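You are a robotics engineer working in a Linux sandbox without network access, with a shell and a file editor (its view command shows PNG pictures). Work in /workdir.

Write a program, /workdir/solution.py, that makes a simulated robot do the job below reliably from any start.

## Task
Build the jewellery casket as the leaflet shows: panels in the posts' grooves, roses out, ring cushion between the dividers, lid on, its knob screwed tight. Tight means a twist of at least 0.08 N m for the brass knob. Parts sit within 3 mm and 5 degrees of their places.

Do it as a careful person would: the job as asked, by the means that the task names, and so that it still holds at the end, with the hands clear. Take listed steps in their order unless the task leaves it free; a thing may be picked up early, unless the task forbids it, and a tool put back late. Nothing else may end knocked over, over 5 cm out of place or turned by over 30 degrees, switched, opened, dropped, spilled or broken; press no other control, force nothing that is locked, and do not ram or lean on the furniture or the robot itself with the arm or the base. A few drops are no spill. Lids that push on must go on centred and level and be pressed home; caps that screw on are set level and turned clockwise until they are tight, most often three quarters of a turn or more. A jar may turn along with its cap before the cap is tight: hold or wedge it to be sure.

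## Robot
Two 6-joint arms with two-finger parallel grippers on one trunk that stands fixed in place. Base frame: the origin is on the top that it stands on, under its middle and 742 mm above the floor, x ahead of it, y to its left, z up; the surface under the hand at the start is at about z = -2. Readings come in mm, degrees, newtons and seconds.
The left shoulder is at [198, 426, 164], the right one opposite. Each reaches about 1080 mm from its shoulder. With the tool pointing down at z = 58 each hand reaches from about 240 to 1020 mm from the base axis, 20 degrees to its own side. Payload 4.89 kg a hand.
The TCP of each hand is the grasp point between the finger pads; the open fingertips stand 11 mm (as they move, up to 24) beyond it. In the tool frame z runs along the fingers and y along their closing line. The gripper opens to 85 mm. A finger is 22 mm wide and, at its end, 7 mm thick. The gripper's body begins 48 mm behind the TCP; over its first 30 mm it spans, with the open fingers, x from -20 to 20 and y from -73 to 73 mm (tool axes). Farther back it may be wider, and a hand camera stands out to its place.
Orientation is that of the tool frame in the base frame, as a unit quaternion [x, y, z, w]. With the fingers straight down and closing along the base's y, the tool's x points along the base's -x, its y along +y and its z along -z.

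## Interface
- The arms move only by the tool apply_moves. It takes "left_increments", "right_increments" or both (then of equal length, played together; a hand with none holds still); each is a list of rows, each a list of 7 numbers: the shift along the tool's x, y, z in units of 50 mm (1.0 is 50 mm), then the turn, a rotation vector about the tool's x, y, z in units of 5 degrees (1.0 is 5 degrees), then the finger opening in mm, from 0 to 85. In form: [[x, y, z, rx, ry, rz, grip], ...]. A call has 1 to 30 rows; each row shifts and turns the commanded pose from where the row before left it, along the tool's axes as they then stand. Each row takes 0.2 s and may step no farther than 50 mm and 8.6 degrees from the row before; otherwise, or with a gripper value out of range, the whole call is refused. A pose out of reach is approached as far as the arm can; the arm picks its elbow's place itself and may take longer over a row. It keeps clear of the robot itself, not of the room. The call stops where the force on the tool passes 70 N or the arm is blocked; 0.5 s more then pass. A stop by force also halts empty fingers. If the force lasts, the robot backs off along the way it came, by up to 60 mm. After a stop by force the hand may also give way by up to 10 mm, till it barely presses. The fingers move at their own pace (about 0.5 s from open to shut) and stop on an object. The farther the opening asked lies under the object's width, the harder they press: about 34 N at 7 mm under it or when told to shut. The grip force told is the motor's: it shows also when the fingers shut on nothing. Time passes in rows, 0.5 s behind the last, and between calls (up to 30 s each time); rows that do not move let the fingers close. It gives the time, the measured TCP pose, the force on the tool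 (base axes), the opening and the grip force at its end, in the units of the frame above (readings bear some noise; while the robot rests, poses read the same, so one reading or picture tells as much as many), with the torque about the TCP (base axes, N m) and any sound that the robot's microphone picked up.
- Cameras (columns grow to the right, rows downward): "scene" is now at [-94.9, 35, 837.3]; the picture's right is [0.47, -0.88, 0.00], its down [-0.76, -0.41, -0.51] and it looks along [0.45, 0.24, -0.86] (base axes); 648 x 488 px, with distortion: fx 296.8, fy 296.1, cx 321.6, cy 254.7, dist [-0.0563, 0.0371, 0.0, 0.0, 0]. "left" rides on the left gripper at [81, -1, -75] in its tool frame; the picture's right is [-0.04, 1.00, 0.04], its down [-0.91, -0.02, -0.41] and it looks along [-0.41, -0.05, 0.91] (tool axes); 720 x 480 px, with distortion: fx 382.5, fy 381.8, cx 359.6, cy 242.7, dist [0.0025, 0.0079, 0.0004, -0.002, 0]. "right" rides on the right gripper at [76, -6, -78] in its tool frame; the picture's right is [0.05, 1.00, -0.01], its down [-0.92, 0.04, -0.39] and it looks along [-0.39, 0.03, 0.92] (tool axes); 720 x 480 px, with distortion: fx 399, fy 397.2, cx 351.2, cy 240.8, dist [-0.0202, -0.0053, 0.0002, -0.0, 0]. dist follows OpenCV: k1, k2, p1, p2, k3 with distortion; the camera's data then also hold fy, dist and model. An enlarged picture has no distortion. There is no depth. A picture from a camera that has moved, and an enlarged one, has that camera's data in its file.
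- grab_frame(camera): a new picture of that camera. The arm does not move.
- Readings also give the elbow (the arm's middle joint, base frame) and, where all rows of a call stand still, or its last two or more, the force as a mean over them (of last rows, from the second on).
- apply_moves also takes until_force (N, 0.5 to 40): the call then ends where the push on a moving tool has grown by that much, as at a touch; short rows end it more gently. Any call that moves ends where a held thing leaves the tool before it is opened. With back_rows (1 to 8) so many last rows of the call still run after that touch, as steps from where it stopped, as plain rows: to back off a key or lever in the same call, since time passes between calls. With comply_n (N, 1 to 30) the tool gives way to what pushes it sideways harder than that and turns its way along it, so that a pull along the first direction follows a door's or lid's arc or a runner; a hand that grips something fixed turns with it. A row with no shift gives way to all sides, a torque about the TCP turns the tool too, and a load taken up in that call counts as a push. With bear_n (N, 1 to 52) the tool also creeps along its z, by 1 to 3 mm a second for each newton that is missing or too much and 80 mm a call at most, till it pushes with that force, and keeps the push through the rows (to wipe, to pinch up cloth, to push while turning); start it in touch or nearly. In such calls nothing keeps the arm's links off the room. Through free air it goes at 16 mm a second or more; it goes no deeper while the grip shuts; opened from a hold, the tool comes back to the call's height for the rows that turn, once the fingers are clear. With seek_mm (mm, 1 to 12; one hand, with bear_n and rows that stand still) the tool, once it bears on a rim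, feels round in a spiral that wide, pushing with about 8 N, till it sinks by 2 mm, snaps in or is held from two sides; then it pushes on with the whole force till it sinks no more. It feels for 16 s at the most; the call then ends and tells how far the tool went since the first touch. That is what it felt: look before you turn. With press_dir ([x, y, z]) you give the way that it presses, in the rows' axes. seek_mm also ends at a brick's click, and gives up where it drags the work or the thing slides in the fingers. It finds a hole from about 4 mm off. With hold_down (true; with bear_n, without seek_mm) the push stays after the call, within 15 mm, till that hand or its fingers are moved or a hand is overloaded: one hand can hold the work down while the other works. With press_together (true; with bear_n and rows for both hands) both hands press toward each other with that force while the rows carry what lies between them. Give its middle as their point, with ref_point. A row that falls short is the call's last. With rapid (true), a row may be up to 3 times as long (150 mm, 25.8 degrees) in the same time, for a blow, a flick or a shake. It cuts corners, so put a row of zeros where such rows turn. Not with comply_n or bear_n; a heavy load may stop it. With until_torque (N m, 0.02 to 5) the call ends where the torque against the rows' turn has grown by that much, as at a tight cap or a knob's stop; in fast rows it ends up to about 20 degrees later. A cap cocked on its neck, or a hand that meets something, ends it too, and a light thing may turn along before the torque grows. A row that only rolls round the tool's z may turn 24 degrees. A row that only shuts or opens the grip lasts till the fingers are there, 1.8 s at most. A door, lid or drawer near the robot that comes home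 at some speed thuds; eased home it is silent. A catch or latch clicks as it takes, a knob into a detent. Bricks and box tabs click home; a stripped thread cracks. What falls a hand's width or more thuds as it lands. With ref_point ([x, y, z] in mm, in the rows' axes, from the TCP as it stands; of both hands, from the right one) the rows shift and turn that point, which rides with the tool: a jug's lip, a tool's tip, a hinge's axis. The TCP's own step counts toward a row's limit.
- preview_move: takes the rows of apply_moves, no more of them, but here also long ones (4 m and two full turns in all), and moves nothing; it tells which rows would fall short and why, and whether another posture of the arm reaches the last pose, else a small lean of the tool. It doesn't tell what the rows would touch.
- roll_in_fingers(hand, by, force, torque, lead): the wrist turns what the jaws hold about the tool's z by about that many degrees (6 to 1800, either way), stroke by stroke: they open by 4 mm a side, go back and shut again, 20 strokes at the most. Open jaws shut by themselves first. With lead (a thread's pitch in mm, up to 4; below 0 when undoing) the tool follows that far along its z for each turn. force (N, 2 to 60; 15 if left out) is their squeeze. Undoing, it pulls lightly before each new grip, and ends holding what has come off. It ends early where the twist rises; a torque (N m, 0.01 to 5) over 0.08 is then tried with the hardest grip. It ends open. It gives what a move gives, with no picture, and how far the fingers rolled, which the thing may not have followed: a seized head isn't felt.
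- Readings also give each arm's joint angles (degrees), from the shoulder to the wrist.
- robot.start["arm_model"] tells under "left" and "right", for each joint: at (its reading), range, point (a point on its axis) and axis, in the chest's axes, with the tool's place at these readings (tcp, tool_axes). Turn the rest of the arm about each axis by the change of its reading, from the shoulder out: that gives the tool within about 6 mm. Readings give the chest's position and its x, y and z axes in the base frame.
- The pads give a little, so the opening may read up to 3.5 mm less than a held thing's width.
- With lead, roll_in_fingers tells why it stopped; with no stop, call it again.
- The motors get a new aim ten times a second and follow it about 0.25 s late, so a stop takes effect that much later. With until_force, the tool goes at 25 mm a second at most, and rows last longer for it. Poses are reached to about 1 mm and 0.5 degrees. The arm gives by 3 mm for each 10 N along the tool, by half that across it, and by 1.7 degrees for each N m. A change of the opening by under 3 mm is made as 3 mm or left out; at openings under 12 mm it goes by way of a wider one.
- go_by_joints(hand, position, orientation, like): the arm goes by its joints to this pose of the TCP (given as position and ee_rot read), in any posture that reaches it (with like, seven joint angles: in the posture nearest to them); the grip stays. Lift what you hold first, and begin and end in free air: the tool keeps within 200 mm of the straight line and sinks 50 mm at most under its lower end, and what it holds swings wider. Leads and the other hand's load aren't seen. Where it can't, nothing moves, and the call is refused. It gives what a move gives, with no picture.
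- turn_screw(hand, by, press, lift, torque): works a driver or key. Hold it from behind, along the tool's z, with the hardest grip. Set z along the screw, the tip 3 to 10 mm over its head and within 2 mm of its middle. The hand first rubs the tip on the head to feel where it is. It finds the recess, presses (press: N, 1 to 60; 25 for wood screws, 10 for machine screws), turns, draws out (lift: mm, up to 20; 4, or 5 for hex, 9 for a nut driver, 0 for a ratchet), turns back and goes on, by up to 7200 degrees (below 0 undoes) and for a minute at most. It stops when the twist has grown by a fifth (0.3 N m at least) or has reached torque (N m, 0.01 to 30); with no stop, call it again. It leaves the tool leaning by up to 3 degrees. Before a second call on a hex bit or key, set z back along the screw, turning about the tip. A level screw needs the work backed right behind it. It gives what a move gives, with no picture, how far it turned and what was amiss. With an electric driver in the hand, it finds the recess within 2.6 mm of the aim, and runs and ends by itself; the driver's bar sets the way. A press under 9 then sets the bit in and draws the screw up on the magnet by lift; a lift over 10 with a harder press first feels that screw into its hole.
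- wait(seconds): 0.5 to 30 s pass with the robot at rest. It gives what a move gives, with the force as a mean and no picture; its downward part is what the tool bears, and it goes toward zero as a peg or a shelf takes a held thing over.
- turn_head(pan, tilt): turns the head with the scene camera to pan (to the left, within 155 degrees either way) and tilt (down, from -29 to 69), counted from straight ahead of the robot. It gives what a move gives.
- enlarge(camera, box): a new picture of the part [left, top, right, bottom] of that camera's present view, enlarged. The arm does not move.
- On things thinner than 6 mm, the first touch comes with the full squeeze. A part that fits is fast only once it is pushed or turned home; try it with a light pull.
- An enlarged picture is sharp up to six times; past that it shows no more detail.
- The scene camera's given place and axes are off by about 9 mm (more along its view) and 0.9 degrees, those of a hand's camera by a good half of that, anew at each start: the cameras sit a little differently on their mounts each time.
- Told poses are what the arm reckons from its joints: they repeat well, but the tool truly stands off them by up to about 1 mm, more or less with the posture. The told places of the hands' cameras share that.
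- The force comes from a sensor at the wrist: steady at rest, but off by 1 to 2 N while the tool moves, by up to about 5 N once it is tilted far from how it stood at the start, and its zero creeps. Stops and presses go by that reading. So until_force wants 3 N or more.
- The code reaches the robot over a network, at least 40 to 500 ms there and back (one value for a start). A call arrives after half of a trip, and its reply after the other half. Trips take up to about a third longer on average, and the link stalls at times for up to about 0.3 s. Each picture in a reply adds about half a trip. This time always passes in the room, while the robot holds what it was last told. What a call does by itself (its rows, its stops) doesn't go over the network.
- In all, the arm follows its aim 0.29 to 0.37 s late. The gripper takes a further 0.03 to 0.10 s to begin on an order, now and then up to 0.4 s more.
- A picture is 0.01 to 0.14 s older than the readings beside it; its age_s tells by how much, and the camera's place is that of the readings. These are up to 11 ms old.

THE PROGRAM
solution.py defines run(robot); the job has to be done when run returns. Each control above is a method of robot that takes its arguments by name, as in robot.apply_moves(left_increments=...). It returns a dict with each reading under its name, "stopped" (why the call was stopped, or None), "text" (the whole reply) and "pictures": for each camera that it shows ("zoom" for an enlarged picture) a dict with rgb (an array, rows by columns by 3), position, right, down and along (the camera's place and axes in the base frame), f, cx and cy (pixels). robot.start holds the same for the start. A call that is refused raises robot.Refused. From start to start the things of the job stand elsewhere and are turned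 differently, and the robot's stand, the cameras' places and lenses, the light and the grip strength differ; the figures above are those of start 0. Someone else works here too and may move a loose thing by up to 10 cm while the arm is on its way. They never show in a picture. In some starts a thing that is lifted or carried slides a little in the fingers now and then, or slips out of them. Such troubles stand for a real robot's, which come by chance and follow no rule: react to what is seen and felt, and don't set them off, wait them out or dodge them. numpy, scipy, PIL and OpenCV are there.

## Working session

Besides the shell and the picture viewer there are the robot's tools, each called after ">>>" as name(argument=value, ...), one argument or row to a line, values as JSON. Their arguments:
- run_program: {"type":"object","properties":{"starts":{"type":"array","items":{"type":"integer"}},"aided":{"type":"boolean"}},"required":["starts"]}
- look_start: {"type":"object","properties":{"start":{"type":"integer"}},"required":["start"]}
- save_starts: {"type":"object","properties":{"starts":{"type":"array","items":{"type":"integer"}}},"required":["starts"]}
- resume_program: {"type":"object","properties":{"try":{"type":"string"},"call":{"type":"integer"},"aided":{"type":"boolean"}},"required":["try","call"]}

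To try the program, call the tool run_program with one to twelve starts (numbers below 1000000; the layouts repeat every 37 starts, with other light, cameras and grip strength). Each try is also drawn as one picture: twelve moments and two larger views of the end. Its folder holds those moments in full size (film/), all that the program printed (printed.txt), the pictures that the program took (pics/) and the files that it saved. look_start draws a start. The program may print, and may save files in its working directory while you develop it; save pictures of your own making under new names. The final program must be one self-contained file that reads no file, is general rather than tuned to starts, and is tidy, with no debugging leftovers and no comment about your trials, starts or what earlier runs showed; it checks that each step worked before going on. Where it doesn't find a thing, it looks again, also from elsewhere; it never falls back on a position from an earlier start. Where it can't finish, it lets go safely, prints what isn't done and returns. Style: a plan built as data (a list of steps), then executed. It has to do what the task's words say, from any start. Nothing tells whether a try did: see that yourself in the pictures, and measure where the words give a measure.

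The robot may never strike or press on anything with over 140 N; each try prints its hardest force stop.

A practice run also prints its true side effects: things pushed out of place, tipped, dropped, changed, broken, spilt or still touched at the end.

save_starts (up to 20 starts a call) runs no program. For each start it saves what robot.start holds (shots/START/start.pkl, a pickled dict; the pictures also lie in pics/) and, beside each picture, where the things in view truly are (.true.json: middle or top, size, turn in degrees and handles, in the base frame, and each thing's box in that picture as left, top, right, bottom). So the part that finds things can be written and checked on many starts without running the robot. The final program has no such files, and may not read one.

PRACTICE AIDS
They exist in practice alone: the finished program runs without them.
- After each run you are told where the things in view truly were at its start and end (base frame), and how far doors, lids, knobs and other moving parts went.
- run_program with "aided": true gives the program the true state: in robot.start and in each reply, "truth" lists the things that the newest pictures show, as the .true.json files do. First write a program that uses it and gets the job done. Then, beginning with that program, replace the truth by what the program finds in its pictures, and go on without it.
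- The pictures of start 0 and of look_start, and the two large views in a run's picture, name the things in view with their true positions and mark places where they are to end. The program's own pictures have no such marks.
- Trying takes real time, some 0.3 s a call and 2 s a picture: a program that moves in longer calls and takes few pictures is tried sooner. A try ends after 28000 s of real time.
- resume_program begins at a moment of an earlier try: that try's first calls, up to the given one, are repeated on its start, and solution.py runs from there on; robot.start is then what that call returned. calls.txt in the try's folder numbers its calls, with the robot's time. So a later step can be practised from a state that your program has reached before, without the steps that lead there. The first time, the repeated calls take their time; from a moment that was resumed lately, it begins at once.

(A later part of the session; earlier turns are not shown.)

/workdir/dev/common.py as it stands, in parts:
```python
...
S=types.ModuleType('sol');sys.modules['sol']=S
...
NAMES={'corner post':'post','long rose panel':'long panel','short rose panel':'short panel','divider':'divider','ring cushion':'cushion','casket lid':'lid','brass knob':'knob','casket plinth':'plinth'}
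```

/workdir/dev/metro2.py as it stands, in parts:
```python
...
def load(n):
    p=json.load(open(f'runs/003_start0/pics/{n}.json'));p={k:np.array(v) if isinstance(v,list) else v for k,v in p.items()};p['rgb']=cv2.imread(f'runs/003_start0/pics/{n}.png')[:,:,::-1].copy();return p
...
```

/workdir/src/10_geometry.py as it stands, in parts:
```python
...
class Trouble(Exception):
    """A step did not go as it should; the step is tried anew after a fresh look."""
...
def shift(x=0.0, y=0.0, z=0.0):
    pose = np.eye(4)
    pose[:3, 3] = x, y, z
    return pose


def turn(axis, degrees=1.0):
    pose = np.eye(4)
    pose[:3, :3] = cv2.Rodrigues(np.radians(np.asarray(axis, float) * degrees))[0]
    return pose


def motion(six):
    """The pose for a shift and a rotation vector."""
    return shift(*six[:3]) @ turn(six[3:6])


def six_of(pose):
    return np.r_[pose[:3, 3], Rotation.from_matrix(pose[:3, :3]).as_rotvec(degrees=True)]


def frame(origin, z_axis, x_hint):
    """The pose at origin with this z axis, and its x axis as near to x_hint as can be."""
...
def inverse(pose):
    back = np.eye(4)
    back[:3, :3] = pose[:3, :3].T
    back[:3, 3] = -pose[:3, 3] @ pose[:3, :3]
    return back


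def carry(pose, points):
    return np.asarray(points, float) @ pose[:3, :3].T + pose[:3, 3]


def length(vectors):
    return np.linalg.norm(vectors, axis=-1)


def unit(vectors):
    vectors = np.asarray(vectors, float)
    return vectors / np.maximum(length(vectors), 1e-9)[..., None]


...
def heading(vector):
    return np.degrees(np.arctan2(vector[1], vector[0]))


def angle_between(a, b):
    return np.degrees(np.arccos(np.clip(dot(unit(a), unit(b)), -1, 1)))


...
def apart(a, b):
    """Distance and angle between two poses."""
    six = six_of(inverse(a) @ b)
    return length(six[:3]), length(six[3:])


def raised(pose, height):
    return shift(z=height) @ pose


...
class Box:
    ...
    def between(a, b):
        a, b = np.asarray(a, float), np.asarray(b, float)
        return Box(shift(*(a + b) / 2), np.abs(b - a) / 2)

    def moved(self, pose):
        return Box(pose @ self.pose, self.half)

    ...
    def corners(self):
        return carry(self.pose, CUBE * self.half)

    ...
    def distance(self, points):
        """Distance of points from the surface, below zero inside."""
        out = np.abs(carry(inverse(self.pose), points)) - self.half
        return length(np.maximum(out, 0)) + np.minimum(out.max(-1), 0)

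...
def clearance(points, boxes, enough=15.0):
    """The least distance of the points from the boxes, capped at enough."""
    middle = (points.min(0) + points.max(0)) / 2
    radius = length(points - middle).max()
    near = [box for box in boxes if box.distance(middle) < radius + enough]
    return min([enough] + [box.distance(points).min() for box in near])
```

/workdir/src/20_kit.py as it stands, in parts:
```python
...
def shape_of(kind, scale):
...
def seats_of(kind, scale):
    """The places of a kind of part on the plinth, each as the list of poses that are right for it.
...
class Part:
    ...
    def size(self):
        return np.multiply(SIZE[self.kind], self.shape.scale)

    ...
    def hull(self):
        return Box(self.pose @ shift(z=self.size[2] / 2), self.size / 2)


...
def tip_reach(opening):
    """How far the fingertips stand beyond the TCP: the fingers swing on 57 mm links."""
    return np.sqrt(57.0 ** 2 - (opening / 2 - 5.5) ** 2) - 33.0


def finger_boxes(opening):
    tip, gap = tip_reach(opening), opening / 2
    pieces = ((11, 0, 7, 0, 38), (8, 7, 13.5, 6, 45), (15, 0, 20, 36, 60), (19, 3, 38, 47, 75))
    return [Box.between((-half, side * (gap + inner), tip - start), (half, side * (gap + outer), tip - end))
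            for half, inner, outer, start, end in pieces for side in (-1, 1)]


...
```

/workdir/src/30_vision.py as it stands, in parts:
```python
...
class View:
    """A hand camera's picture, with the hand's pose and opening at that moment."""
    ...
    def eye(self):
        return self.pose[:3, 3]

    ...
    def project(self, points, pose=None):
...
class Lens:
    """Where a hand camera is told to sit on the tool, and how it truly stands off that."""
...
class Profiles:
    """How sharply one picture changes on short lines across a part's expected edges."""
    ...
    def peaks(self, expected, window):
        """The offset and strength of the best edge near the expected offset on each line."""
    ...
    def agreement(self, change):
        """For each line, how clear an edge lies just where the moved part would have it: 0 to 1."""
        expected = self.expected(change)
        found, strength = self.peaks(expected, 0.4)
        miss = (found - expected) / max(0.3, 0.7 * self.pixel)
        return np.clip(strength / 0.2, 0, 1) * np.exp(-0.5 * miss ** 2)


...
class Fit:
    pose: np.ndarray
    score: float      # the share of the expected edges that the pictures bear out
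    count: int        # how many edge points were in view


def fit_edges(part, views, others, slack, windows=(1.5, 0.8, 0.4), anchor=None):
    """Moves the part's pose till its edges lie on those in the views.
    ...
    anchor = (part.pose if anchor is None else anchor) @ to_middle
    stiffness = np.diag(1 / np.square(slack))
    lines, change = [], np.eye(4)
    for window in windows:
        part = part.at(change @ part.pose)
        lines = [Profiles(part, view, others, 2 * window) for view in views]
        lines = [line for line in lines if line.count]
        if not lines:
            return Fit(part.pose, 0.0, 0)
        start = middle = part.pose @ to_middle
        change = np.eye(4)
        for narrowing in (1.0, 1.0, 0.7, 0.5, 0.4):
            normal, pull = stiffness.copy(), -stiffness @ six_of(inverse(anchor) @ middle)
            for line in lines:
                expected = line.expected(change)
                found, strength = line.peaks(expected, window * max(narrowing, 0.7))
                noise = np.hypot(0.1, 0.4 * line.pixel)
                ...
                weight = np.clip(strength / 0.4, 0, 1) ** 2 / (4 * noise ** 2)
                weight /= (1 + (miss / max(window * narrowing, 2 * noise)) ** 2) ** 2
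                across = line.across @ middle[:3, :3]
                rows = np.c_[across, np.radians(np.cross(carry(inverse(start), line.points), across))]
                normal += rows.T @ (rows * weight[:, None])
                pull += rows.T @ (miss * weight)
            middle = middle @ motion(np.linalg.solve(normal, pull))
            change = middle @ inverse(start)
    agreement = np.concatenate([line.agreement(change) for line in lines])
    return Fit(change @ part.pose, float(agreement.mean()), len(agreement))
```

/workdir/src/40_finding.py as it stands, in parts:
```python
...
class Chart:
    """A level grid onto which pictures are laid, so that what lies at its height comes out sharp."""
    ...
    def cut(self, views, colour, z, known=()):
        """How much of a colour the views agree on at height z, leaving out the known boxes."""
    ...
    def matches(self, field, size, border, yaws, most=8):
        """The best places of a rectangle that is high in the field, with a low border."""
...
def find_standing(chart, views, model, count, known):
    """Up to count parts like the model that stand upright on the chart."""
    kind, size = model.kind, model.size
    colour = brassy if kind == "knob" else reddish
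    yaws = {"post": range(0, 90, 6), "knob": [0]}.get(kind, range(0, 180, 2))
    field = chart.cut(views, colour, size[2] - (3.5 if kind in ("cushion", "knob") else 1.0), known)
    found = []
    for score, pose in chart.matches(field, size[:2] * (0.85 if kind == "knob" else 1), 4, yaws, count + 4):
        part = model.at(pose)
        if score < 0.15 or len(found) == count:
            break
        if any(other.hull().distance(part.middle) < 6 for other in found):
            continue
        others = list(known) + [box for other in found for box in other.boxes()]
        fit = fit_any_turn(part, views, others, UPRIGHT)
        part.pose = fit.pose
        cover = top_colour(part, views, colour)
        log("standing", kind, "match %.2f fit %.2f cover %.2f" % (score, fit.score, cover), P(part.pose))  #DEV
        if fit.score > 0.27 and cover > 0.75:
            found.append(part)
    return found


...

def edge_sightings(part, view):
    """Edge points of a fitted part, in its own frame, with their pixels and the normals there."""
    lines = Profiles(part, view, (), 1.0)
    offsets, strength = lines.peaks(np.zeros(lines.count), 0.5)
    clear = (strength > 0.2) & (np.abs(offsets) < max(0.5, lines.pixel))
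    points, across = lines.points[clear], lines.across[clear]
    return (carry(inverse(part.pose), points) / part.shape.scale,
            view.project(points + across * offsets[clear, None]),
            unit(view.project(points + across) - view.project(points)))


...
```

```bash
cd /workdir && cat > src/50_arm.py <<'EOF'
# ---------------------------------------------------------------------------- the arm

WRIST, SIDE_STEP, KNUCKLE = 242.0, 134.0, 100.0    # links from the TCP back to the forearm
WIDE_OPEN = 85.0


def line(start, goal, step, twist=7.0):
    """Evenly spaced poses after start, up to goal."""
    six = six_of(inverse(start) @ goal)
    count = int(np.ceil(max(length(six[:3]) / step, length(six[3:]) / twist, 1e-6)))
    return [start @ motion(six * n / count) for n in range(1, count + 1)]


class Arm:
    """One arm with its camera. aim is the pose that the robot was last told to take."""

    def __init__(self, robot, side):
        start = robot.start
        self.robot, self.side = robot, side
        self.handedness = 1 if side == "left" else -1
        self.shoulder = np.add(start["arm_model"][side]["point"][0], start["chest position"])
        self.read(start)
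        self.aim, self.asked = self.pose, min(self.opening, WIDE_OPEN)
        told = View(start["pictures"][side], None, self.opening).told
        self.lens = Lens(inverse(self.pose) @ told, np.eye(4))

    def read(self, reply):
        self.pose = shift(*reply[self.side + "_position"])
        self.pose[:3, :3] = Rotation.from_quat(reply[self.side + "_ee_rot"]).as_matrix()
        self.force = np.array(reply[self.side + "_ft_force"], float)
        self.moment = np.array(reply[self.side + "_moment"], float)
        self.opening = float(reply[self.side + "_gripper_width"])
        self.stopped = reply["stopped"]

    def neutral(self, position, direction):
        """The tool pose that points this way with the last joint in the middle of its range."""
        wrist = position - WRIST * unit(direction) - self.shoulder
        aside = np.degrees(np.arcsin(min(1.0, SIDE_STEP / length(wrist[:2]))))
        across = turn(Z, heading(wrist) + self.handedness * aside)[:3, 1]
        return frame(position, direction, np.cross(across, direction))

    def roll(self, pose):
        return heading((inverse(self.neutral(pose[:3, 3], pose[:3, 2])) @ pose)[:3, 0])

    def reaches(self, pose):
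        wrist = carry(pose, -WRIST * Z) - self.shoulder
        span = length(wrist + KNUCKLE * self.neutral(pose[:3, 3], pose[:3, 2])[:3, 0])
        camera = carry(pose, (95, 0, -85)) - self.shoulder
        return (length(wrist[:2]) > 222 and 135 < span < 790 and abs(self.roll(pose)) < 168
                and length([*camera[:2], max(camera[2], 0)]) > 135)

    def arc(self, start, goal, step, twist):
        """Poses from start to goal that swing round the shoulder and keep the last joint in range."""
        ends = []
        for pose in (start, goal):
            x, y, z = pose[:3, 3] - self.shoulder
            ends.append(np.r_[heading((x, y)), np.hypot(x, y), z, self.roll(pose), pose[:3, 2]])
        fine = [self.neutral(self.shoulder + carry(turn(Z, swing), (radius, 0, z)), way) @ turn(Z, roll)
                for swing, radius, z, roll, *way in np.linspace(*ends, 241)]
        efforts = [max(np.divide(apart(a, b), (step, twist))) for a, b in zip(fine[::8], fine[8::8])]
        total = np.r_[0, np.cumsum(efforts)]
        marks = np.linspace(0, total[-1], int(total[-1]) + 2)[1:-1]
        return [fine[round(8 * np.interp(mark, total, range(len(total))))] for mark in marks] + [goal]

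    def rows(self, poses):
        steps = [six_of(inverse(a) @ b) for a, b in zip([self.aim] + poses, poses)]
        return [[*map(float, six / (50, 50, 50, 5, 5, 5)), float(self.asked)] for six in steps]

    def can_follow(self, poses):
        some = poses[::-(len(poses) // 30 + 1)][::-1]
        text = self.robot.preview_move(**{self.side + "_increments": self.rows(some)})["text"]
        if "every row is in reach" not in text: log("preview", P(poses[-1]), text[:400])  #DEV
        return "every row is in reach" in text

    def follow(self, poses, **guard):
        """Moves through the poses; tells whether the guard (until_force or until_torque) ended it."""
        poses = [pose for a, b in zip([self.aim] + poses, poses) for pose in line(a, b, 49.0, 8.5)]
        for first in range(0, len(poses), 30):
            some = poses[first:first + 30]
            self.read(self.robot.apply_moves(**{self.side + "_increments": self.rows(some)}, **guard))
            self.aim = self.pose if self.stopped else some[-1]
            if self.stopped and guard and "as was asked" in self.stopped:
                return True
            if self.stopped:
                raise Trouble("the arm stopped: " + self.stopped)
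        return False

    def fly(self, poses):
        """Moves through free air and comes to rest."""
        self.follow(poses + poses[-1:] * 2)
        self.aim = self.aim @ motion(six_of(inverse(self.aim) @ self.pose) / 2)

    def glide(self, goal, step=25.0):
        self.fly(line(self.aim, goal, step))

    def rise(self, height, step=15.0):
        self.glide(raised(self.aim, height), step)

    def feel_down(self, depth, force, step=0.8):
        """Sinks by depth at the most; tells whether it met this much force on the way."""
        return self.follow(line(self.aim, raised(self.aim, -depth), step), until_force=force)

    def settle(self, goal, points, tolerance):
        """Brings these points of the tool frame plumb over their places at the goal.

        The joints stick in small moves, so each correction is made with a hop."""
        self.glide(goal, 8.0)
        for _ in range(6):
            miss = length((carry(goal, points) - carry(self.pose, points))[:, :2]).max()
            log("settle %.2f" % miss, six_of(inverse(goal) @ self.pose))  #DEV
            if miss < tolerance:
                break
            aim = self.aim @ motion(0.7 * six_of(inverse(self.pose) @ goal))
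            self.follow([raised(aim, 3.0), raised(aim, 1.5), aim, aim])
            tolerance += 0.03

    def grip(self, opening):
        self.asked = float(np.clip(opening, 0, WIDE_OPEN))
        self.follow([self.aim] * 3)

    def look(self):
        picture = self.robot.grab_frame(camera=self.side)["pictures"][self.side]
        return View(picture, self.lens, self.opening)

    def zoom(self, view, points):
        """An enlarged picture of these points in the present view."""
        pixels = np.clip(view.project(points), 0, view.size)
        low, high = pixels.min(0) - 12, pixels.max(0) + 12
        half = np.clip(((high - low) / view.size).max(), 1 / 6, 1) * view.size / 2
        middle = np.clip((low + high) / 2, half, view.size - half)
        box = [int(round(edge)) for edge in (*(middle - half), *(middle + half))]
        return View(self.robot.enlarge(camera=self.side, box=box)["pictures"]["zoom"], self.lens, self.opening)
EOF
grep -h -o "None\|the [a-z ]*force[^[]*" runs/004_start0/printed.txt | sort | uniq -c; grep -A16 "^240 0" runs/005_start0/printed.txt | cut -c1-600; python - <<'EOF'
import json,glob,numpy as np
for n in list(range(37))+[38]:
    T={}
    for f in glob.glob(f'/workdir/shots/{n}/pics/*.true.json'):
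        for t in json.load(open(f))['things']: T[t['name']]=t
    if 'casket plinth' not in T: continue
    p=T['casket plinth'];a=np.radians(p['yaw']);R=np.array([[np.cos(a),np.sin(a)],[-np.sin(a),np.cos(a)]])
    f=lambda c:np.round(R@(np.array(c[:2])-p['centre'][:2]))
    l=T.get('casket leaflet');s=T.get('yellow shorts')
    print(n,p['yaw'],'leaf',l and (f(l['centre']),l['yaw']-p['yaw'],l['size']),'shorts',s and (f(s['centre']),s['top_z']),'stand',f([0,0]),'base',f([60,420]),[k for k in T if not any(w in k for w in ('casket','post','panel','divider','cushion','knob','shorts'))])
EOF
```

```text
     41 None
      4 the force on the tool changed by as much as was asked; the commanded pose now lies on the row's line, as far along as the tool got 
240 0 ['every row is in reach', 'every row is in reach', 'every row is in reach', 'every row is in reach']
240 15 ['every row is in reach', 'every row is in reach', 'every row is in reach', 'every row is in reach']
240 25 ['every row is in reach', 'every row is in reach', 'every row is in reach', 'every row is in reach']
220 0 ['every row is in reach', 'every row is in reach', 'every row is in reach', 'every row is in reach']
220 15 ['every row is in reach', 'every row is in reach', 'every row is in reach', 'every row is in reach']
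220 25 ['every row is in reach', 'every row is in reach', 'every row is in reach', 'every row is in reach']
200 0 ["left hand would fall short: row 5 (row 5: the arm would meet the robot's body; short by 11.0 mm and 4.0 degrees; no clear posture reaches the last pose from here; it does with the tool turned by [11.0", "left hand would fall short: row 5 (row 5: the arm would meet the robot's body; short by 12.0 mm and 0.0 degrees; no clear posture reaches the last pose from here; it does with the tool turned by [0.0,", "left hand would fall short: row 5 (row 5: the arm would meet the robot's body; short by 12.0 mm and 4.0 degrees; no clear posture reaches the last pose from here; it does with the tool
200 15 ['every row is in reach', 'every row is in reach', 'every row is in reach', 'every row is in reach']
200 25 ['every row is in reach', 'every row is in reach', 'every row is in reach', 'every row is in reach']
185 0 ["left hand would fall short: row 5 (row 5: the arm would meet the robot's body; short by 23.0 mm and 8.0 degrees; no clear posture reaches the last pose from here; it does with the tool turned by [11.0", "left hand would fall short: row 5 (row 5: the arm would meet the robot's body; short by 23.0 mm and 1.0 degrees; no clear posture reaches the last pose from here; it does with the tool turned by [0.0,", "left hand would fall short: row 4, 5 (row 4: the arm would meet the robot's body; short by 5.0 mm and 2.0 degrees; no clear posture reaches the last pose from here; it does with the to
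185 15 ['every row is in reach', 'every row is in reach', 'every row is in reach', 'every row is in reach']
185 25 ['every row is in reach', 'every row is in reach', 'every row is in reach', 'every row is in reach']
170 0 ["left hand would fall short: row 5 (row 5: the arm would meet the robot's body; short by 43.0 mm and 16.0 degrees; no clear posture reaches the last pose from here; it does with the tool turned by [11.", "left hand would fall short: row 5 (row 5: the arm would meet the robot's body; short by 42.0 mm and 1.0 degrees; no clear posture reaches the last pose from here; it does with the tool turned by [11.0", "left hand would fall short: row 4, 5 (row 4: the arm would meet the robot's body; short by 25.0 mm and 8.0 degrees; no clear posture reaches the last pose from here; it does with the t
170 15 ['every row is in reach', 'every row is in reach', 'every row is in reach', 'every row is in reach']
170 25 ['every row is in reach', 'every row is in reach', 'every row is in reach', 'every row is in reach']
{'stopped': None, 'text': 'every row is in reach', 'every row is in reach': '', 'pictures': {}}
........................................................................................................................................................................................................................................................................................................................................................................................................................................................................................................................................................................................................................
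0 -129.0 leaf (array([-16., 244.]), 1.0, [420.0, 193.0, 265.0]) shorts (array([490.,  93.]), 121.0) stand [ 517. -128.] base [ 153. -346.] []
2 -133.0 leaf (array([-73., 233.]), 1.0, [420.0, 193.0, 265.0]) shorts (array([490.,  98.]), 123.0) stand [ 513. -106.] base [ 165. -349.] []
3 -134.0 leaf (array([ 32., 232.]), -1.0, [420.0, 193.0, 265.0]) shorts None stand [494. -97.] base [ 150. -346.] ['blue work board']
4 -137.0 leaf (array([ 45., 238.]), 2.0, [420.0, 193.0, 265.0]) shorts None stand [414. -73.] base [  83. -339.] ['blue work board']
5 -139.0 leaf (array([-34., 246.]), 1.0, [420.0, 193.0, 265.0]) shorts None stand [542. -61.] base [ 221. -338.] ['blue work board']
7 -136.0 leaf (array([-29., 229.]), 2.0, [420.0, 193.0, 265.0]) shorts None stand [ 548. -139.] base [ 213. -399.] ['blue work board']
8 -139.0 leaf (array([-15., 237.]), 4.0, [420.0, 193.0, 265.0]) shorts None stand [411. -63.] base [  90. -340.] ['blue work board']
9 -140.0 leaf (array([ 22., 235.]), -2.0, [420.0, 193.0, 265.0]) shorts None stand [486. -96.] base [ 170. -379.] ['blue work board']
10 -140.0 leaf (array([ 11., 229.]), 0.0, [420.0, 193.0, 265.0]) shorts None stand [475. -96.] base [ 160. -379.] ['blue work board']
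11 -137.0 leaf (array([-29., 240.]), 1.0, [420.0, 193.0, 265.0]) shorts None stand [489. -95.] base [ 158. -361.] ['blue work board']
12 -135.0 leaf (array([-41., 233.]), 0.0, [420.0, 193.0, 265.0]) shorts None stand [ 457. -141.] base [ 118. -395.] ['blue work board']
13 -135.0 leaf (array([ -4., 233.]), 2.0, [420.0, 193.0, 265.0]) shorts None stand [ 503. -122.] base [ 163. -377.] ['blue work board']
14 -136.0 leaf (array([  2., 232.]), 0.0, [420.0, 193.0, 265.0]) shorts None stand [497. -84.] base [ 162. -344.] ['blue work board']
15 -138.0 leaf (array([-11., 230.]), 1.0, [420.0, 193.0, 265.0]) shorts None stand [ 489. -120.] base [ 164. -392.] ['blue work board']
16 -139.0 leaf (array([ 10., 235.]), 1.0, [420.0, 193.0, 265.0]) shorts None stand [473. -97.] base [ 152. -375.] ['blue work board']
17 -133.0 leaf (array([ 38., 227.]), 0.0, [420.0, 193.0, 265.0]) shorts None stand [ 559. -149.] base [ 211. -392.] ['blue work board']
18 -136.0 leaf (array([ 31., 234.]), 1.0, [420.0, 193.0, 265.0]) shorts None stand [ 492. -134.] base [ 158. -394.] ['blue work board']
19 -138.0 leaf (array([-43., 236.]), 2.0, [420.0, 193.0, 265.0]) shorts None stand [ 489. -115.] base [ 163. -387.] ['blue work board']
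20 -129.0 leaf (array([-24., 224.]), -1.0, [420.0, 193.0, 265.0]) shorts None stand [ 435. -130.] base [  71. -348.] ['blue work board']
21 -134.0 leaf (array([110., 241.]), 3.0, [420.0, 193.0, 265.0]) shorts None stand [427. -97.] base [  83. -345.] ['earring box', 'blue work board']
22 -137.0 leaf (array([ 38., 241.]), 1.0, [420.0, 193.0, 265.0]) shorts None stand [ 494. -119.] base [ 163. -385.] ['blue work board']
23 -130.0 leaf (array([  1., 238.]), -4.0, [420.0, 193.0, 265.0]) shorts (array([490.,  94.]), 117.0) stand [ 495. -128.] base [ 135. -352.] []
24 -135.0 leaf (array([ 46., 247.]), 0.0, [420.0, 193.0, 265.0]) shorts (array([489.,  99.]), 114.0) stand [512. -99.] base [ 173. -354.] ['blue work board']
25 -138.0 leaf (array([-31., 228.]), -1.0, [420.0, 193.0, 265.0]) shorts None stand [ 499. -110.] base [ 174. -382.] ['blue work board']
26 -137.0 leaf (array([ 12., 234.]), -3.0, [420.0, 193.0, 265.0]) shorts None stand [ 503. -127.] base [ 173. -394.] ['blue work board']
27 -135.0 leaf (array([-33., 240.]), 2.0, [420.0, 193.0, 265.0]) shorts None stand [ 490. -110.] base [ 151. -364.] ['blue work board']
28 -131.0 leaf (array([ 13., 240.]), 2.0, [420.0, 193.0, 265.0]) shorts None stand [ 441. -146.] base [  84. -376.] ['blue work board']
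29 -130.0 leaf (array([118., 248.]), 0.0, [420.0, 193.0, 265.0]) shorts None stand [ 473. -124.] base [ 113. -348.] ['earring box']
30 -131.0 leaf (array([ 16., 233.]), -2.0, [420.0, 193.0, 265.0]) shorts None stand [ 515. -137.] base [ 159. -367.] ['blue work board']
31 -132.0 leaf (array([ 45., 249.]), 0.0, [420.0, 193.0, 265.0]) shorts (array([490.,  97.]), 114.0) stand [ 497. -115.] base [ 144. -352.] ['blue work board']
32 -132.0 leaf (array([  4., 236.]), -2.0, [420.0, 193.0, 265.0]) shorts None stand [479. -97.] base [ 127. -334.] ['blue work board']
33 -134.0 leaf (array([ 15., 232.]), 0.0, [420.0, 193.0, 265.0]) shorts (array([489.,  97.]), 115.0) stand [ 555. -109.] base [ 212. -357.] []
34 -140.0 leaf (array([ 72., 244.]), -1.0, [420.0, 193.0, 265.0]) shorts None stand [490. -96.] base [ 174. -379.] ['blue work board']
35 -140.0 leaf (array([  2., 234.]), 0.0, [420.0, 193.0, 265.0]) shorts None stand [498. -99.] base [ 182. -382.] ['blue work board']
36 -133.0 leaf (array([-12., 232.]), 1.0, [420.0, 193.0, 265.0]) shorts (array([489.,  94.]), 119.0) stand [ 489. -127.] base [ 141. -370.] []
```

```bash
cd /workdir && python - <<'EOF'
import re
p='src/50_arm.py';s=open(p).read()
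s=s.replace('''        return self.follow(line(self.aim, raised(self.aim, -depth), step), until_force=force)
''','''        start = self.aim
        touched = self.follow(line(start, raised(start, -depth), step), until_force=force)
        self.aim = raised(start, self.aim[2, 3] - start[2, 3])
        log("feel %.1f of %.1f" % (start[2, 3] - self.pose[2, 3], depth), touched, force, self.force, self.moment, (self.pose - start)[:2, 3])  #DEV
        return touched
''')
open(p,'w').write(s)
p='src/30_vision.py';s=open(p).read()
s=s.replace('''    count: int        # how many edge points were in view
''','''    worst: float      # that share in the poorest picture
''').replace("return Fit(part.pose, 0.0, 0)","return Fit(part.pose, 0.0, 0.0)")
s=s.replace('''    agreement = np.concatenate([line.agreement(change) for line in lines])
    return Fit(change @ part.pose, float(agreement.mean()), len(agreement))''','''    agreements = [line.agreement(change) for line in lines]
    score = np.concatenate(agreements).mean()
    return Fit(change @ part.pose, score, min([score] + [each.mean() for each in agreements if len(each) > 20]))''')
open(p,'w').write(s)
p='src/40_finding.py';s=open(p).read()
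s=s.replace("fit.score > 0.27","fit.score > 0.42")
s=s.replace('''def edge_sightings(part, view):
    """Edge points of a fitted part, in its own frame, with their pixels and the normals there."""
    lines = Profiles(part, view, (), 1.0)
    offsets, strength = lines.peaks(np.zeros(lines.count), 0.5)
    clear = (strength > 0.2) & (np.abs(offsets) < max(0.5, lines.pixel))
    points, across = lines.points[clear], lines.across[clear]
    return (carry(inverse(part.pose), points) / part.shape.scale,
            view.project(points + across * offsets[clear, None]),
            unit(view.project(points + across) - view.project(points)))
''','''def sight_inlay(lid, view):
    """The view, points of the inlay's rim on the unscaled lid, their pixels and the rim's normals
    there; None if the view does not show the inlay near where the lid is thought to be."""
    chart = Chart(lid.pose, (300, 200), 1.5)
    field = -chart.cut([view], deep_red, lid.size[2])
    trials = [(*chart.matches(field, np.multiply(INLAY, scale), 6, range(-8, 9, 2), 1)[0], scale)
              for scale in lid.shape.scale * np.arange(0.85, 1.16, 0.03)]
    _, pose, scale = max(trials, key=lambda trial: trial[0])
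    seen = Part("lid", shape_of("lid", scale), raised(pose, lid.size[2] - SIZE["lid"][2] * scale))
    seen.shape.edges = seen.shape.edges[seen.shape.edges[:, 16] == DARKER]
    fit = fit_edges(seen, [view], (), (8, 8, 12, 4, 4, 4), (3.0, 1.5, 0.8))
    log("inlay", scale, fit.score, P(fit.pose))  #DEV
    if fit.score < 0.75:
        return None
    lines = Profiles(seen.at(fit.pose), view, (), 1.0)
    offsets, strength = lines.peaks(np.zeros(lines.count), 0.5)
    clear = (strength > 0.2) & (np.abs(offsets) < max(0.5, lines.pixel))
    points, across = lines.points[clear], lines.across[clear]
    return (view, carry(inverse(fit.pose), points) / scale,
            view.project(points + across * offsets[clear, None]),
            unit(view.project(points + across) - view.project(points)))
''')
open(p,'w').write(s)
EOF
cat > src/60_bench.py <<'EOF'
# ---------------------------------------------------------------------------- planning

@dataclass
class Handling:
    """How a kind of part is held and put in. Of each list, the first choice is the best."""
    width: float       # what the fingers span
    yaws: tuple        # headings of the tool's x on the part
    depths: tuple      # how far the fingertips reach below the part's top
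    slides: tuple      # shifts of the fingers along the tool's x
    pitches: tuple     # leans of the tool about its closing line
    spares: tuple      # how much wider than the part the fingers open
    entry: float       # how far the part sinks from the mouth of its seat


def both_ways(*values):
    return (0,) + tuple(sign * value for value in values for sign in (1, -1))


HANDLING = {
    "post": Handling(17.8, (0, 90, 180, 270), (24,), both_ways(4, 8), both_ways(15, 30, 45, 60), (16, 9), TENON_LENGTH),
    "long panel": Handling(3.8, (0, 180), (20, 14, 9), both_ways(15, 30, 45), both_ways(15, 30), (14, 9), 49.6),
    "short panel": Handling(3.8, (0, 180), (20, 14, 9), both_ways(13, 26), both_ways(15, 30), (14, 9), 49.6),
    "divider": Handling(3.8, (0, 180), (15, 10), both_ways(13, 26), both_ways(15, 30), (14, 9), 5.7),
    "cushion": Handling(36.8, (90, 270), (10,), (0,), both_ways(15, 30), (14, 9), 28.6),
    "lid": Handling(STUD, (90, 270, 0, 180), (STUD_LENGTH - 1,), (0,), (0,), (12,), LID_PLUG),
    "knob": Handling(23.8, tuple(range(0, 360, 30)), (15,), (0,), both_ways(15, 30), (16, 9), STUD_LENGTH),
}
PAD = 11.0    # from the fingertips to the middle of what the pads hold
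HAND_POINTS = np.vstack([box.skin(14) for box in HAND_BOXES])


def hand_points(opening):
    return np.vstack([HAND_POINTS] + [box.skin(6) for box in finger_boxes(opening)])


@dataclass
class Grasp:
    pose: np.ndarray    # of the tool, in the part's frame
    width: float
    opening: float
    pitch: float
    cost: float


def grasps_of(part):
    how = HANDLING[part.kind]
    width = how.width * part.shape.scale
    for yaw, depth, slide, pitch, spare in itertools.product(how.yaws, how.depths, how.slides, how.pitches, how.spares):
        pad = turn(Z, yaw) @ shift(slide, 0, part.size[2] - depth * part.shape.scale + PAD) @ turn(X, 180)
        cost = abs(pitch) / 10 + abs(slide) / 15 + (how.depths[0] - depth) / 6 + (how.spares[0] - spare) / 8
        yield Grasp(pad @ turn(Y, pitch) @ shift(z=PAD - tip_reach(width)), width, width + spare, pitch, cost)


@dataclass(eq=False)
class Seat:
    """A place in the casket: the poses that are right for it, in the plinth's frame, and its part."""
    kind: str
    poses: list
    part: Part = None


@dataclass
class Move:
    """Takes a part to the goal pose: its seat, or with no seat a free spot where it stands upright."""
    part: Part
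    grasp: Grasp
    goal: np.ndarray
    seat: Seat
    cost: float


class Bench:
    """What is known of the work board and the things on it."""

    def __init__(self, plinth, board):
        self.plinth, self.board, self.scale = plinth, board, plinth.shape.scale
        self.shapes = {kind: shape_of(kind, self.scale) for kind in SIZE}
        self.seats = [Seat(kind, poses) for kind in HANDLING for poses in seats_of(kind, self.scale)]
        self.loose = []
        self.fittings = [Box(board @ shift(x * self.scale, y * self.scale), np.array([w / 2, d / 2, h]) * self.scale)
                         for x, y, w, d, h in FITTINGS]
        self.middle = board @ shift(*np.multiply(BOARD_MIDDLE, self.scale))
        self.half = np.multiply(BOARD, self.scale / 2)
        leaflet = self.middle @ shift(0, self.half[1] + 14, -BOARD_THICKNESS) @ turn(X, -25)
        self.surroundings = [Box.between((-900, -900, -100), (900, 900, 0)).moved(board),
                             Box.between((-340, 0, 0), (340, 150, 305)).moved(leaflet)]

    def part(self, kind, pose=None):
        return Part(kind, self.shapes[kind], pose)

    def placed(self, *kinds):
        return [seat.part for seat in self.seats if seat.part and seat.kind in (kinds or HANDLING)]

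    def free_seats(self, kind):
        return [seat for seat in self.seats if seat.kind == kind and not seat.part]

    def parts(self, but=None):
        return [part for part in [self.plinth] + self.placed() + self.loose if part is not but]

    def boxes(self, but=None):
        return self.fittings + [box for part in self.parts(but) for box in part.boxes()]

    def overhang(self, point):
        """How far a point lies beyond the board's rim, where unknown things may stand."""
        return max(0, (np.abs(carry(inverse(self.middle), point)[:2]) - self.half).max())

    def awkwardness(self, arm, tool, opening, obstacles):
        """The cost of bringing the hand down to this pose; infinite if it cannot be done."""
        if angle_between(tool[:3, 2], -Z) > 65 or not all(arm.reaches(raised(tool, up)) for up in (0, 90)):
            return np.inf
        points = carry(tool, hand_points(opening))
        room = clearance(np.vstack([points - Z, points + 15 * Z]), obstacles, 6.0)
        if room < 0:
            return np.inf
        return ((6 - room) ** 2 / 6 + self.overhang(carry(tool, (108, 0, -62))) / 25
                + abs(arm.roll(tool)) / 300 + angle_between(tool[:3, 2], -Z) ** 2 / 1500)

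    def picks(self, arm, part):
        """The grasps by which the part can be taken from where it is, the best first."""
        obstacles = self.boxes(part) + self.surroundings
        grasps = list(grasps_of(part))
        for grasp in grasps:
            tool = part.pose @ grasp.pose
            grasp.cost += 8 * abs(tool[2, 1]) + self.awkwardness(arm, tool, grasp.opening, obstacles)
        return sorted([grasp for grasp in grasps if grasp.cost < np.inf], key=lambda grasp: grasp.cost)

    def move_to_seat(self, arm, part, grasps):
        obstacles = self.boxes(part) + self.surroundings
        short = {"cushion": 14, "lid": 2}.get(part.kind, 0)
        best = Move(part, None, None, None, np.inf)
        for grasp in grasps:
            if grasp.cost > best.cost or abs(grasp.pitch) > (30 if part.kind == "post" else 0):
                continue
            for seat in self.free_seats(part.kind):
                for goal in self.plinth.pose @ seat.poses:
                    tool = raised(goal @ grasp.pose, short)
                    swing = abs(arm.roll(tool) - arm.roll(part.pose @ grasp.pose))
                    outward = length(carry(inverse(self.plinth.pose) @ tool, 80 * X)[:2])
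                    cost = (grasp.cost + self.awkwardness(arm, tool, grasp.width + 10, obstacles)
                            + swing / 400 + outward / 100)
                    if cost < best.cost:
                        best = Move(part, grasp, goal, seat, cost)
        return best if best.seat else None

    def free_spots(self, arm, part):
        """Poses in which the part can stand on the board and be taken straight up, the roomiest first."""
        obstacles, skin = self.boxes(part), part.at(np.eye(4)).hull().skin(8)
        grid = itertools.product(*[np.arange(25 - half, half - 25, 15) for half in self.half])
        places = carry(self.middle, [(x, y, 5) for x, y in grid])
        room = np.min([box.distance(places) for box in obstacles], 0)
        merit = np.minimum(room, 45) - length(places - part.middle) / 40
        for place in places[np.argsort(-merit)[:80]]:
            if length((place - arm.shoulder)[:2]) < 250:
                continue
            for yaw in range(0, 360, 30):
                pose = shift(*place - 5 * Z) @ turn(Z, heading(self.board[:3, 0]) + yaw)
                points = carry(pose, skin)
                if clearance(points, obstacles) > 12 and not any(map(self.overhang, part.at(pose).hull().corners())):
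                    yield pose

    def move_aside(self, arm, part, grasps):
        obstacles = self.boxes(part) + self.surroundings
        moves = []
        for goal in self.free_spots(arm, part):
            for grasp in grasps[:6]:
                cost = grasp.cost + self.awkwardness(arm, goal @ grasp.pose, grasp.opening, obstacles)
                if cost < np.inf:
                    moves.append(Move(part, grasp, goal, None, cost + 20))
            if len(moves) > 25:
                break
        return min(moves, key=lambda move: move.cost, default=None)

    def plan(self, arm, parts):
        """The best move of one of these parts: to a seat, or else to where it can be gripped anew."""
        picks = [(part, self.picks(arm, part)) for part in parts]
        for planner in (self.move_to_seat, self.move_aside):
            moves = [move for part, grasps in picks if grasps and (move := planner(arm, part, grasps))]
            if moves:
                return min(moves, key=lambda move: move.cost)
        raise Trouble("there is no room to grip the " + parts[0].kind)
EOF
cat > dev/t_plan.py <<'EOF'
from common import *
S.log=lambda *a:0
class R: pass
def truth(n):
    T={}
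    for f in glob.glob(f'/workdir/shots/{n}/pics/*.true.json'):
        for t in json.load(open(f))['things']: T[(t['name'],tuple(t.get('centre',[0])))]=t
    return list(T.values())
for n in list(range(37))+[38]:
    T=truth(n)
    if not any('plinth' in t['name'] for t in T): continue
    r=R();r.start=pickle.load(open(f'/workdir/shots/{n}/start.pkl','rb'));arm=S.Arm(r,'left')
    k=[t for t in T if 'plinth' in t['name']][0]['size'][0]/199
    parts=[S.Part(NAMES[t['name']],S.shape_of(NAMES[t['name']],k),S.shift(*t['centre'][:2],t['foot_top_z'][0])@S.turn(S.Z,t['yaw']+180*('panel' in t['name']))) for t in T if t['name'] in NAMES and t['tilt']<5]
    pl=[p for p in parts if p.kind=='plinth'][0];b=S.Bench(pl,pl.pose);b.loose=[p for p in parts if p is not pl]
    out=[];t0=time.time()
    for kind in S.HANDLING:
        while (ps:=[p for p in b.loose if p.kind==kind]):
            try: m=b.plan(arm,ps)
            except S.Trouble as e: out.append(kind[:2]+':NONE');b.loose.remove(ps[0]);continue
            out.append('%s:%.1f%s%s'%(kind[:2],m.cost,'p%d'%m.grasp.pitch if m.grasp.pitch else '','' if m.seat else 'ASIDE'))
            m.part.pose=m.goal
            if m.seat: m.seat.part=m.part;b.loose.remove(m.part)
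    print(n,round(arm.roll(arm.pose)),r.start['left_joint angles'][6],' '.join(out),'%.0fs'%(time.time()-t0),flush=True)
EOF
timeout 550 python dev/t_plan.py
```

```text
0 93 -92.7 po:0.7 po:1.5 po:1.8 po:2.5 lo:1.3 lo:2.0 sh:1.4 sh:2.5 di:1.2 di:1.3 cu:22.7p15ASIDE cu:1.3 li:1.1 kn:1.1 28s
2 73 -72.6 po:0.7 po:1.2 po:1.5 po:3.6p15 lo:1.3 lo:2.0 sh:1.4 sh:2.3 di:1.2 di:1.3 cu:23.4p15ASIDE cu:1.3 li:1.1 kn:1.3 27s
3 73 -73.5 po:0.7 po:1.2 po:1.4 po:1.6 lo:1.2 lo:1.3 sh:1.6 sh:3.5 di:1.1 di:1.3 cu:22.2p15ASIDE cu:1.3 li:1.1 kn:1.2 29s
4 75 -75.3 po:1.7 po:2.5p15 po:3.6p-15 po:4.3p-15 lo:1.3 lo:2.9 sh:1.4 sh:1.6 di:1.1 di:1.2 cu:1.4 li:1.0 kn:1.1 23s
5 75 -75.4 po:0.6 po:0.7 po:1.3 po:1.6 lo:3.3 lo:2.0 sh:3.6 sh:1.9 di:1.2 di:1.3 cu:21.9p15ASIDE cu:1.2 li:1.3 kn:1.3 28s
7 35 -34.5 po:0.7 po:2.1 po:2.2 lo:2.6 lo:4.1 sh:1.3 sh:1.9 di:1.2 di:1.4 cu:1.7 li:1.1 kn:1.1 20s
8 73 -73.5 po:0.7 po:1.4 po:3.0 po:3.3p-15 lo:1.3 lo:2.0 sh:1.4 sh:3.3 di:1.2 di:1.9 cu:2.2 li:1.0 kn:1.1 27s
9 35 -35.2 po:0.8 po:1.4 po:1.6 po:2.1 lo:1.3 lo:2.0 sh:1.3 sh:1.5 di:3.2 di:1.2 cu:1.8 li:1.1 kn:1.2 27s
10 35 -34.7 po:1.1 po:1.5 po:1.6 po:1.8 lo:1.3 lo:2.0 sh:1.5 sh:1.9 di:1.1 di:1.2 cu:1.9 li:1.1 kn:1.3 29s
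11 72 -72.4 po:0.7 po:0.9 po:1.4 lo:1.3 lo:2.0 sh:1.3 sh:2.3 di:1.2 di:1.2 cu:1.3 li:1.1 kn:1.3 22s
12 30 -29.6 po:0.8 po:0.9 po:1.4 po:1.7 lo:1.3 lo:2.0 sh:1.2 sh:1.5 di:1.0 di:1.2 cu:1.8 li:1.0 kn:1.0 30s
13 75 -74.9 po:1.5 po:1.6 po:1.8 po:2.4 lo:1.3 lo:2.0 sh:1.4 sh:1.9 di:1.1 di:1.2 cu:1.8 li:1.1 kn:1.2 27s
14 94 -94.3 po:0.8 po:1.1 po:1.2 po:2.4 lo:1.3 lo:2.0 sh:1.7 sh:2.3 di:1.4 di:1.5 cu:1.2 li:1.1 kn:1.0 26s
15 44 -43.9 po:0.7 po:0.8 po:1.2 po:1.8 lo:1.3 lo:3.9 sh:1.5 sh:1.9 di:1.1 di:1.3 cu:1.4 li:1.0 kn:1.1 31s
16 73 -73.4 po:0.9 po:1.5 po:1.8 po:3.7p15 lo:1.3 lo:1.3 sh:1.6 sh:1.9 di:1.1 di:1.2 cu:1.8 li:1.0 kn:1.3 29s
17 72 -72.5 po:0.7 po:0.8 po:1.4 po:2.2 lo:1.2 lo:1.2 sh:1.4 sh:2.0 di:1.1 di:1.3 cu:1.5 li:1.2 kn:1.3 32s
18 40 -40.3 po:0.7 po:0.8 po:1.4 po:1.7 lo:1.2 lo:1.3 sh:1.7 sh:2.8 di:1.2 di:1.4 cu:1.3 li:1.0 kn:1.0 34s
19 34 -33.6 po:0.8 po:1.2 po:1.2 po:1.9 lo:1.3 lo:2.2 sh:2.1 sh:2.9 di:1.2 di:1.3 cu:1.8 li:1.0 kn:1.1 34s
20 37 -37.2 po:0.8 po:0.8 po:1.5 lo:1.3 lo:1.3 sh:1.2 sh:1.9 di:1.0 di:1.2 cu:1.7 li:1.0 kn:1.1 22s
21 73 -73.2 po:0.7 po:1.5 po:3.8p-15 lo:1.3 lo:2.0 sh:1.4 sh:3.8 di:1.1 di:1.2 cu:1.8 li:1.2 kn:1.0 21s
```

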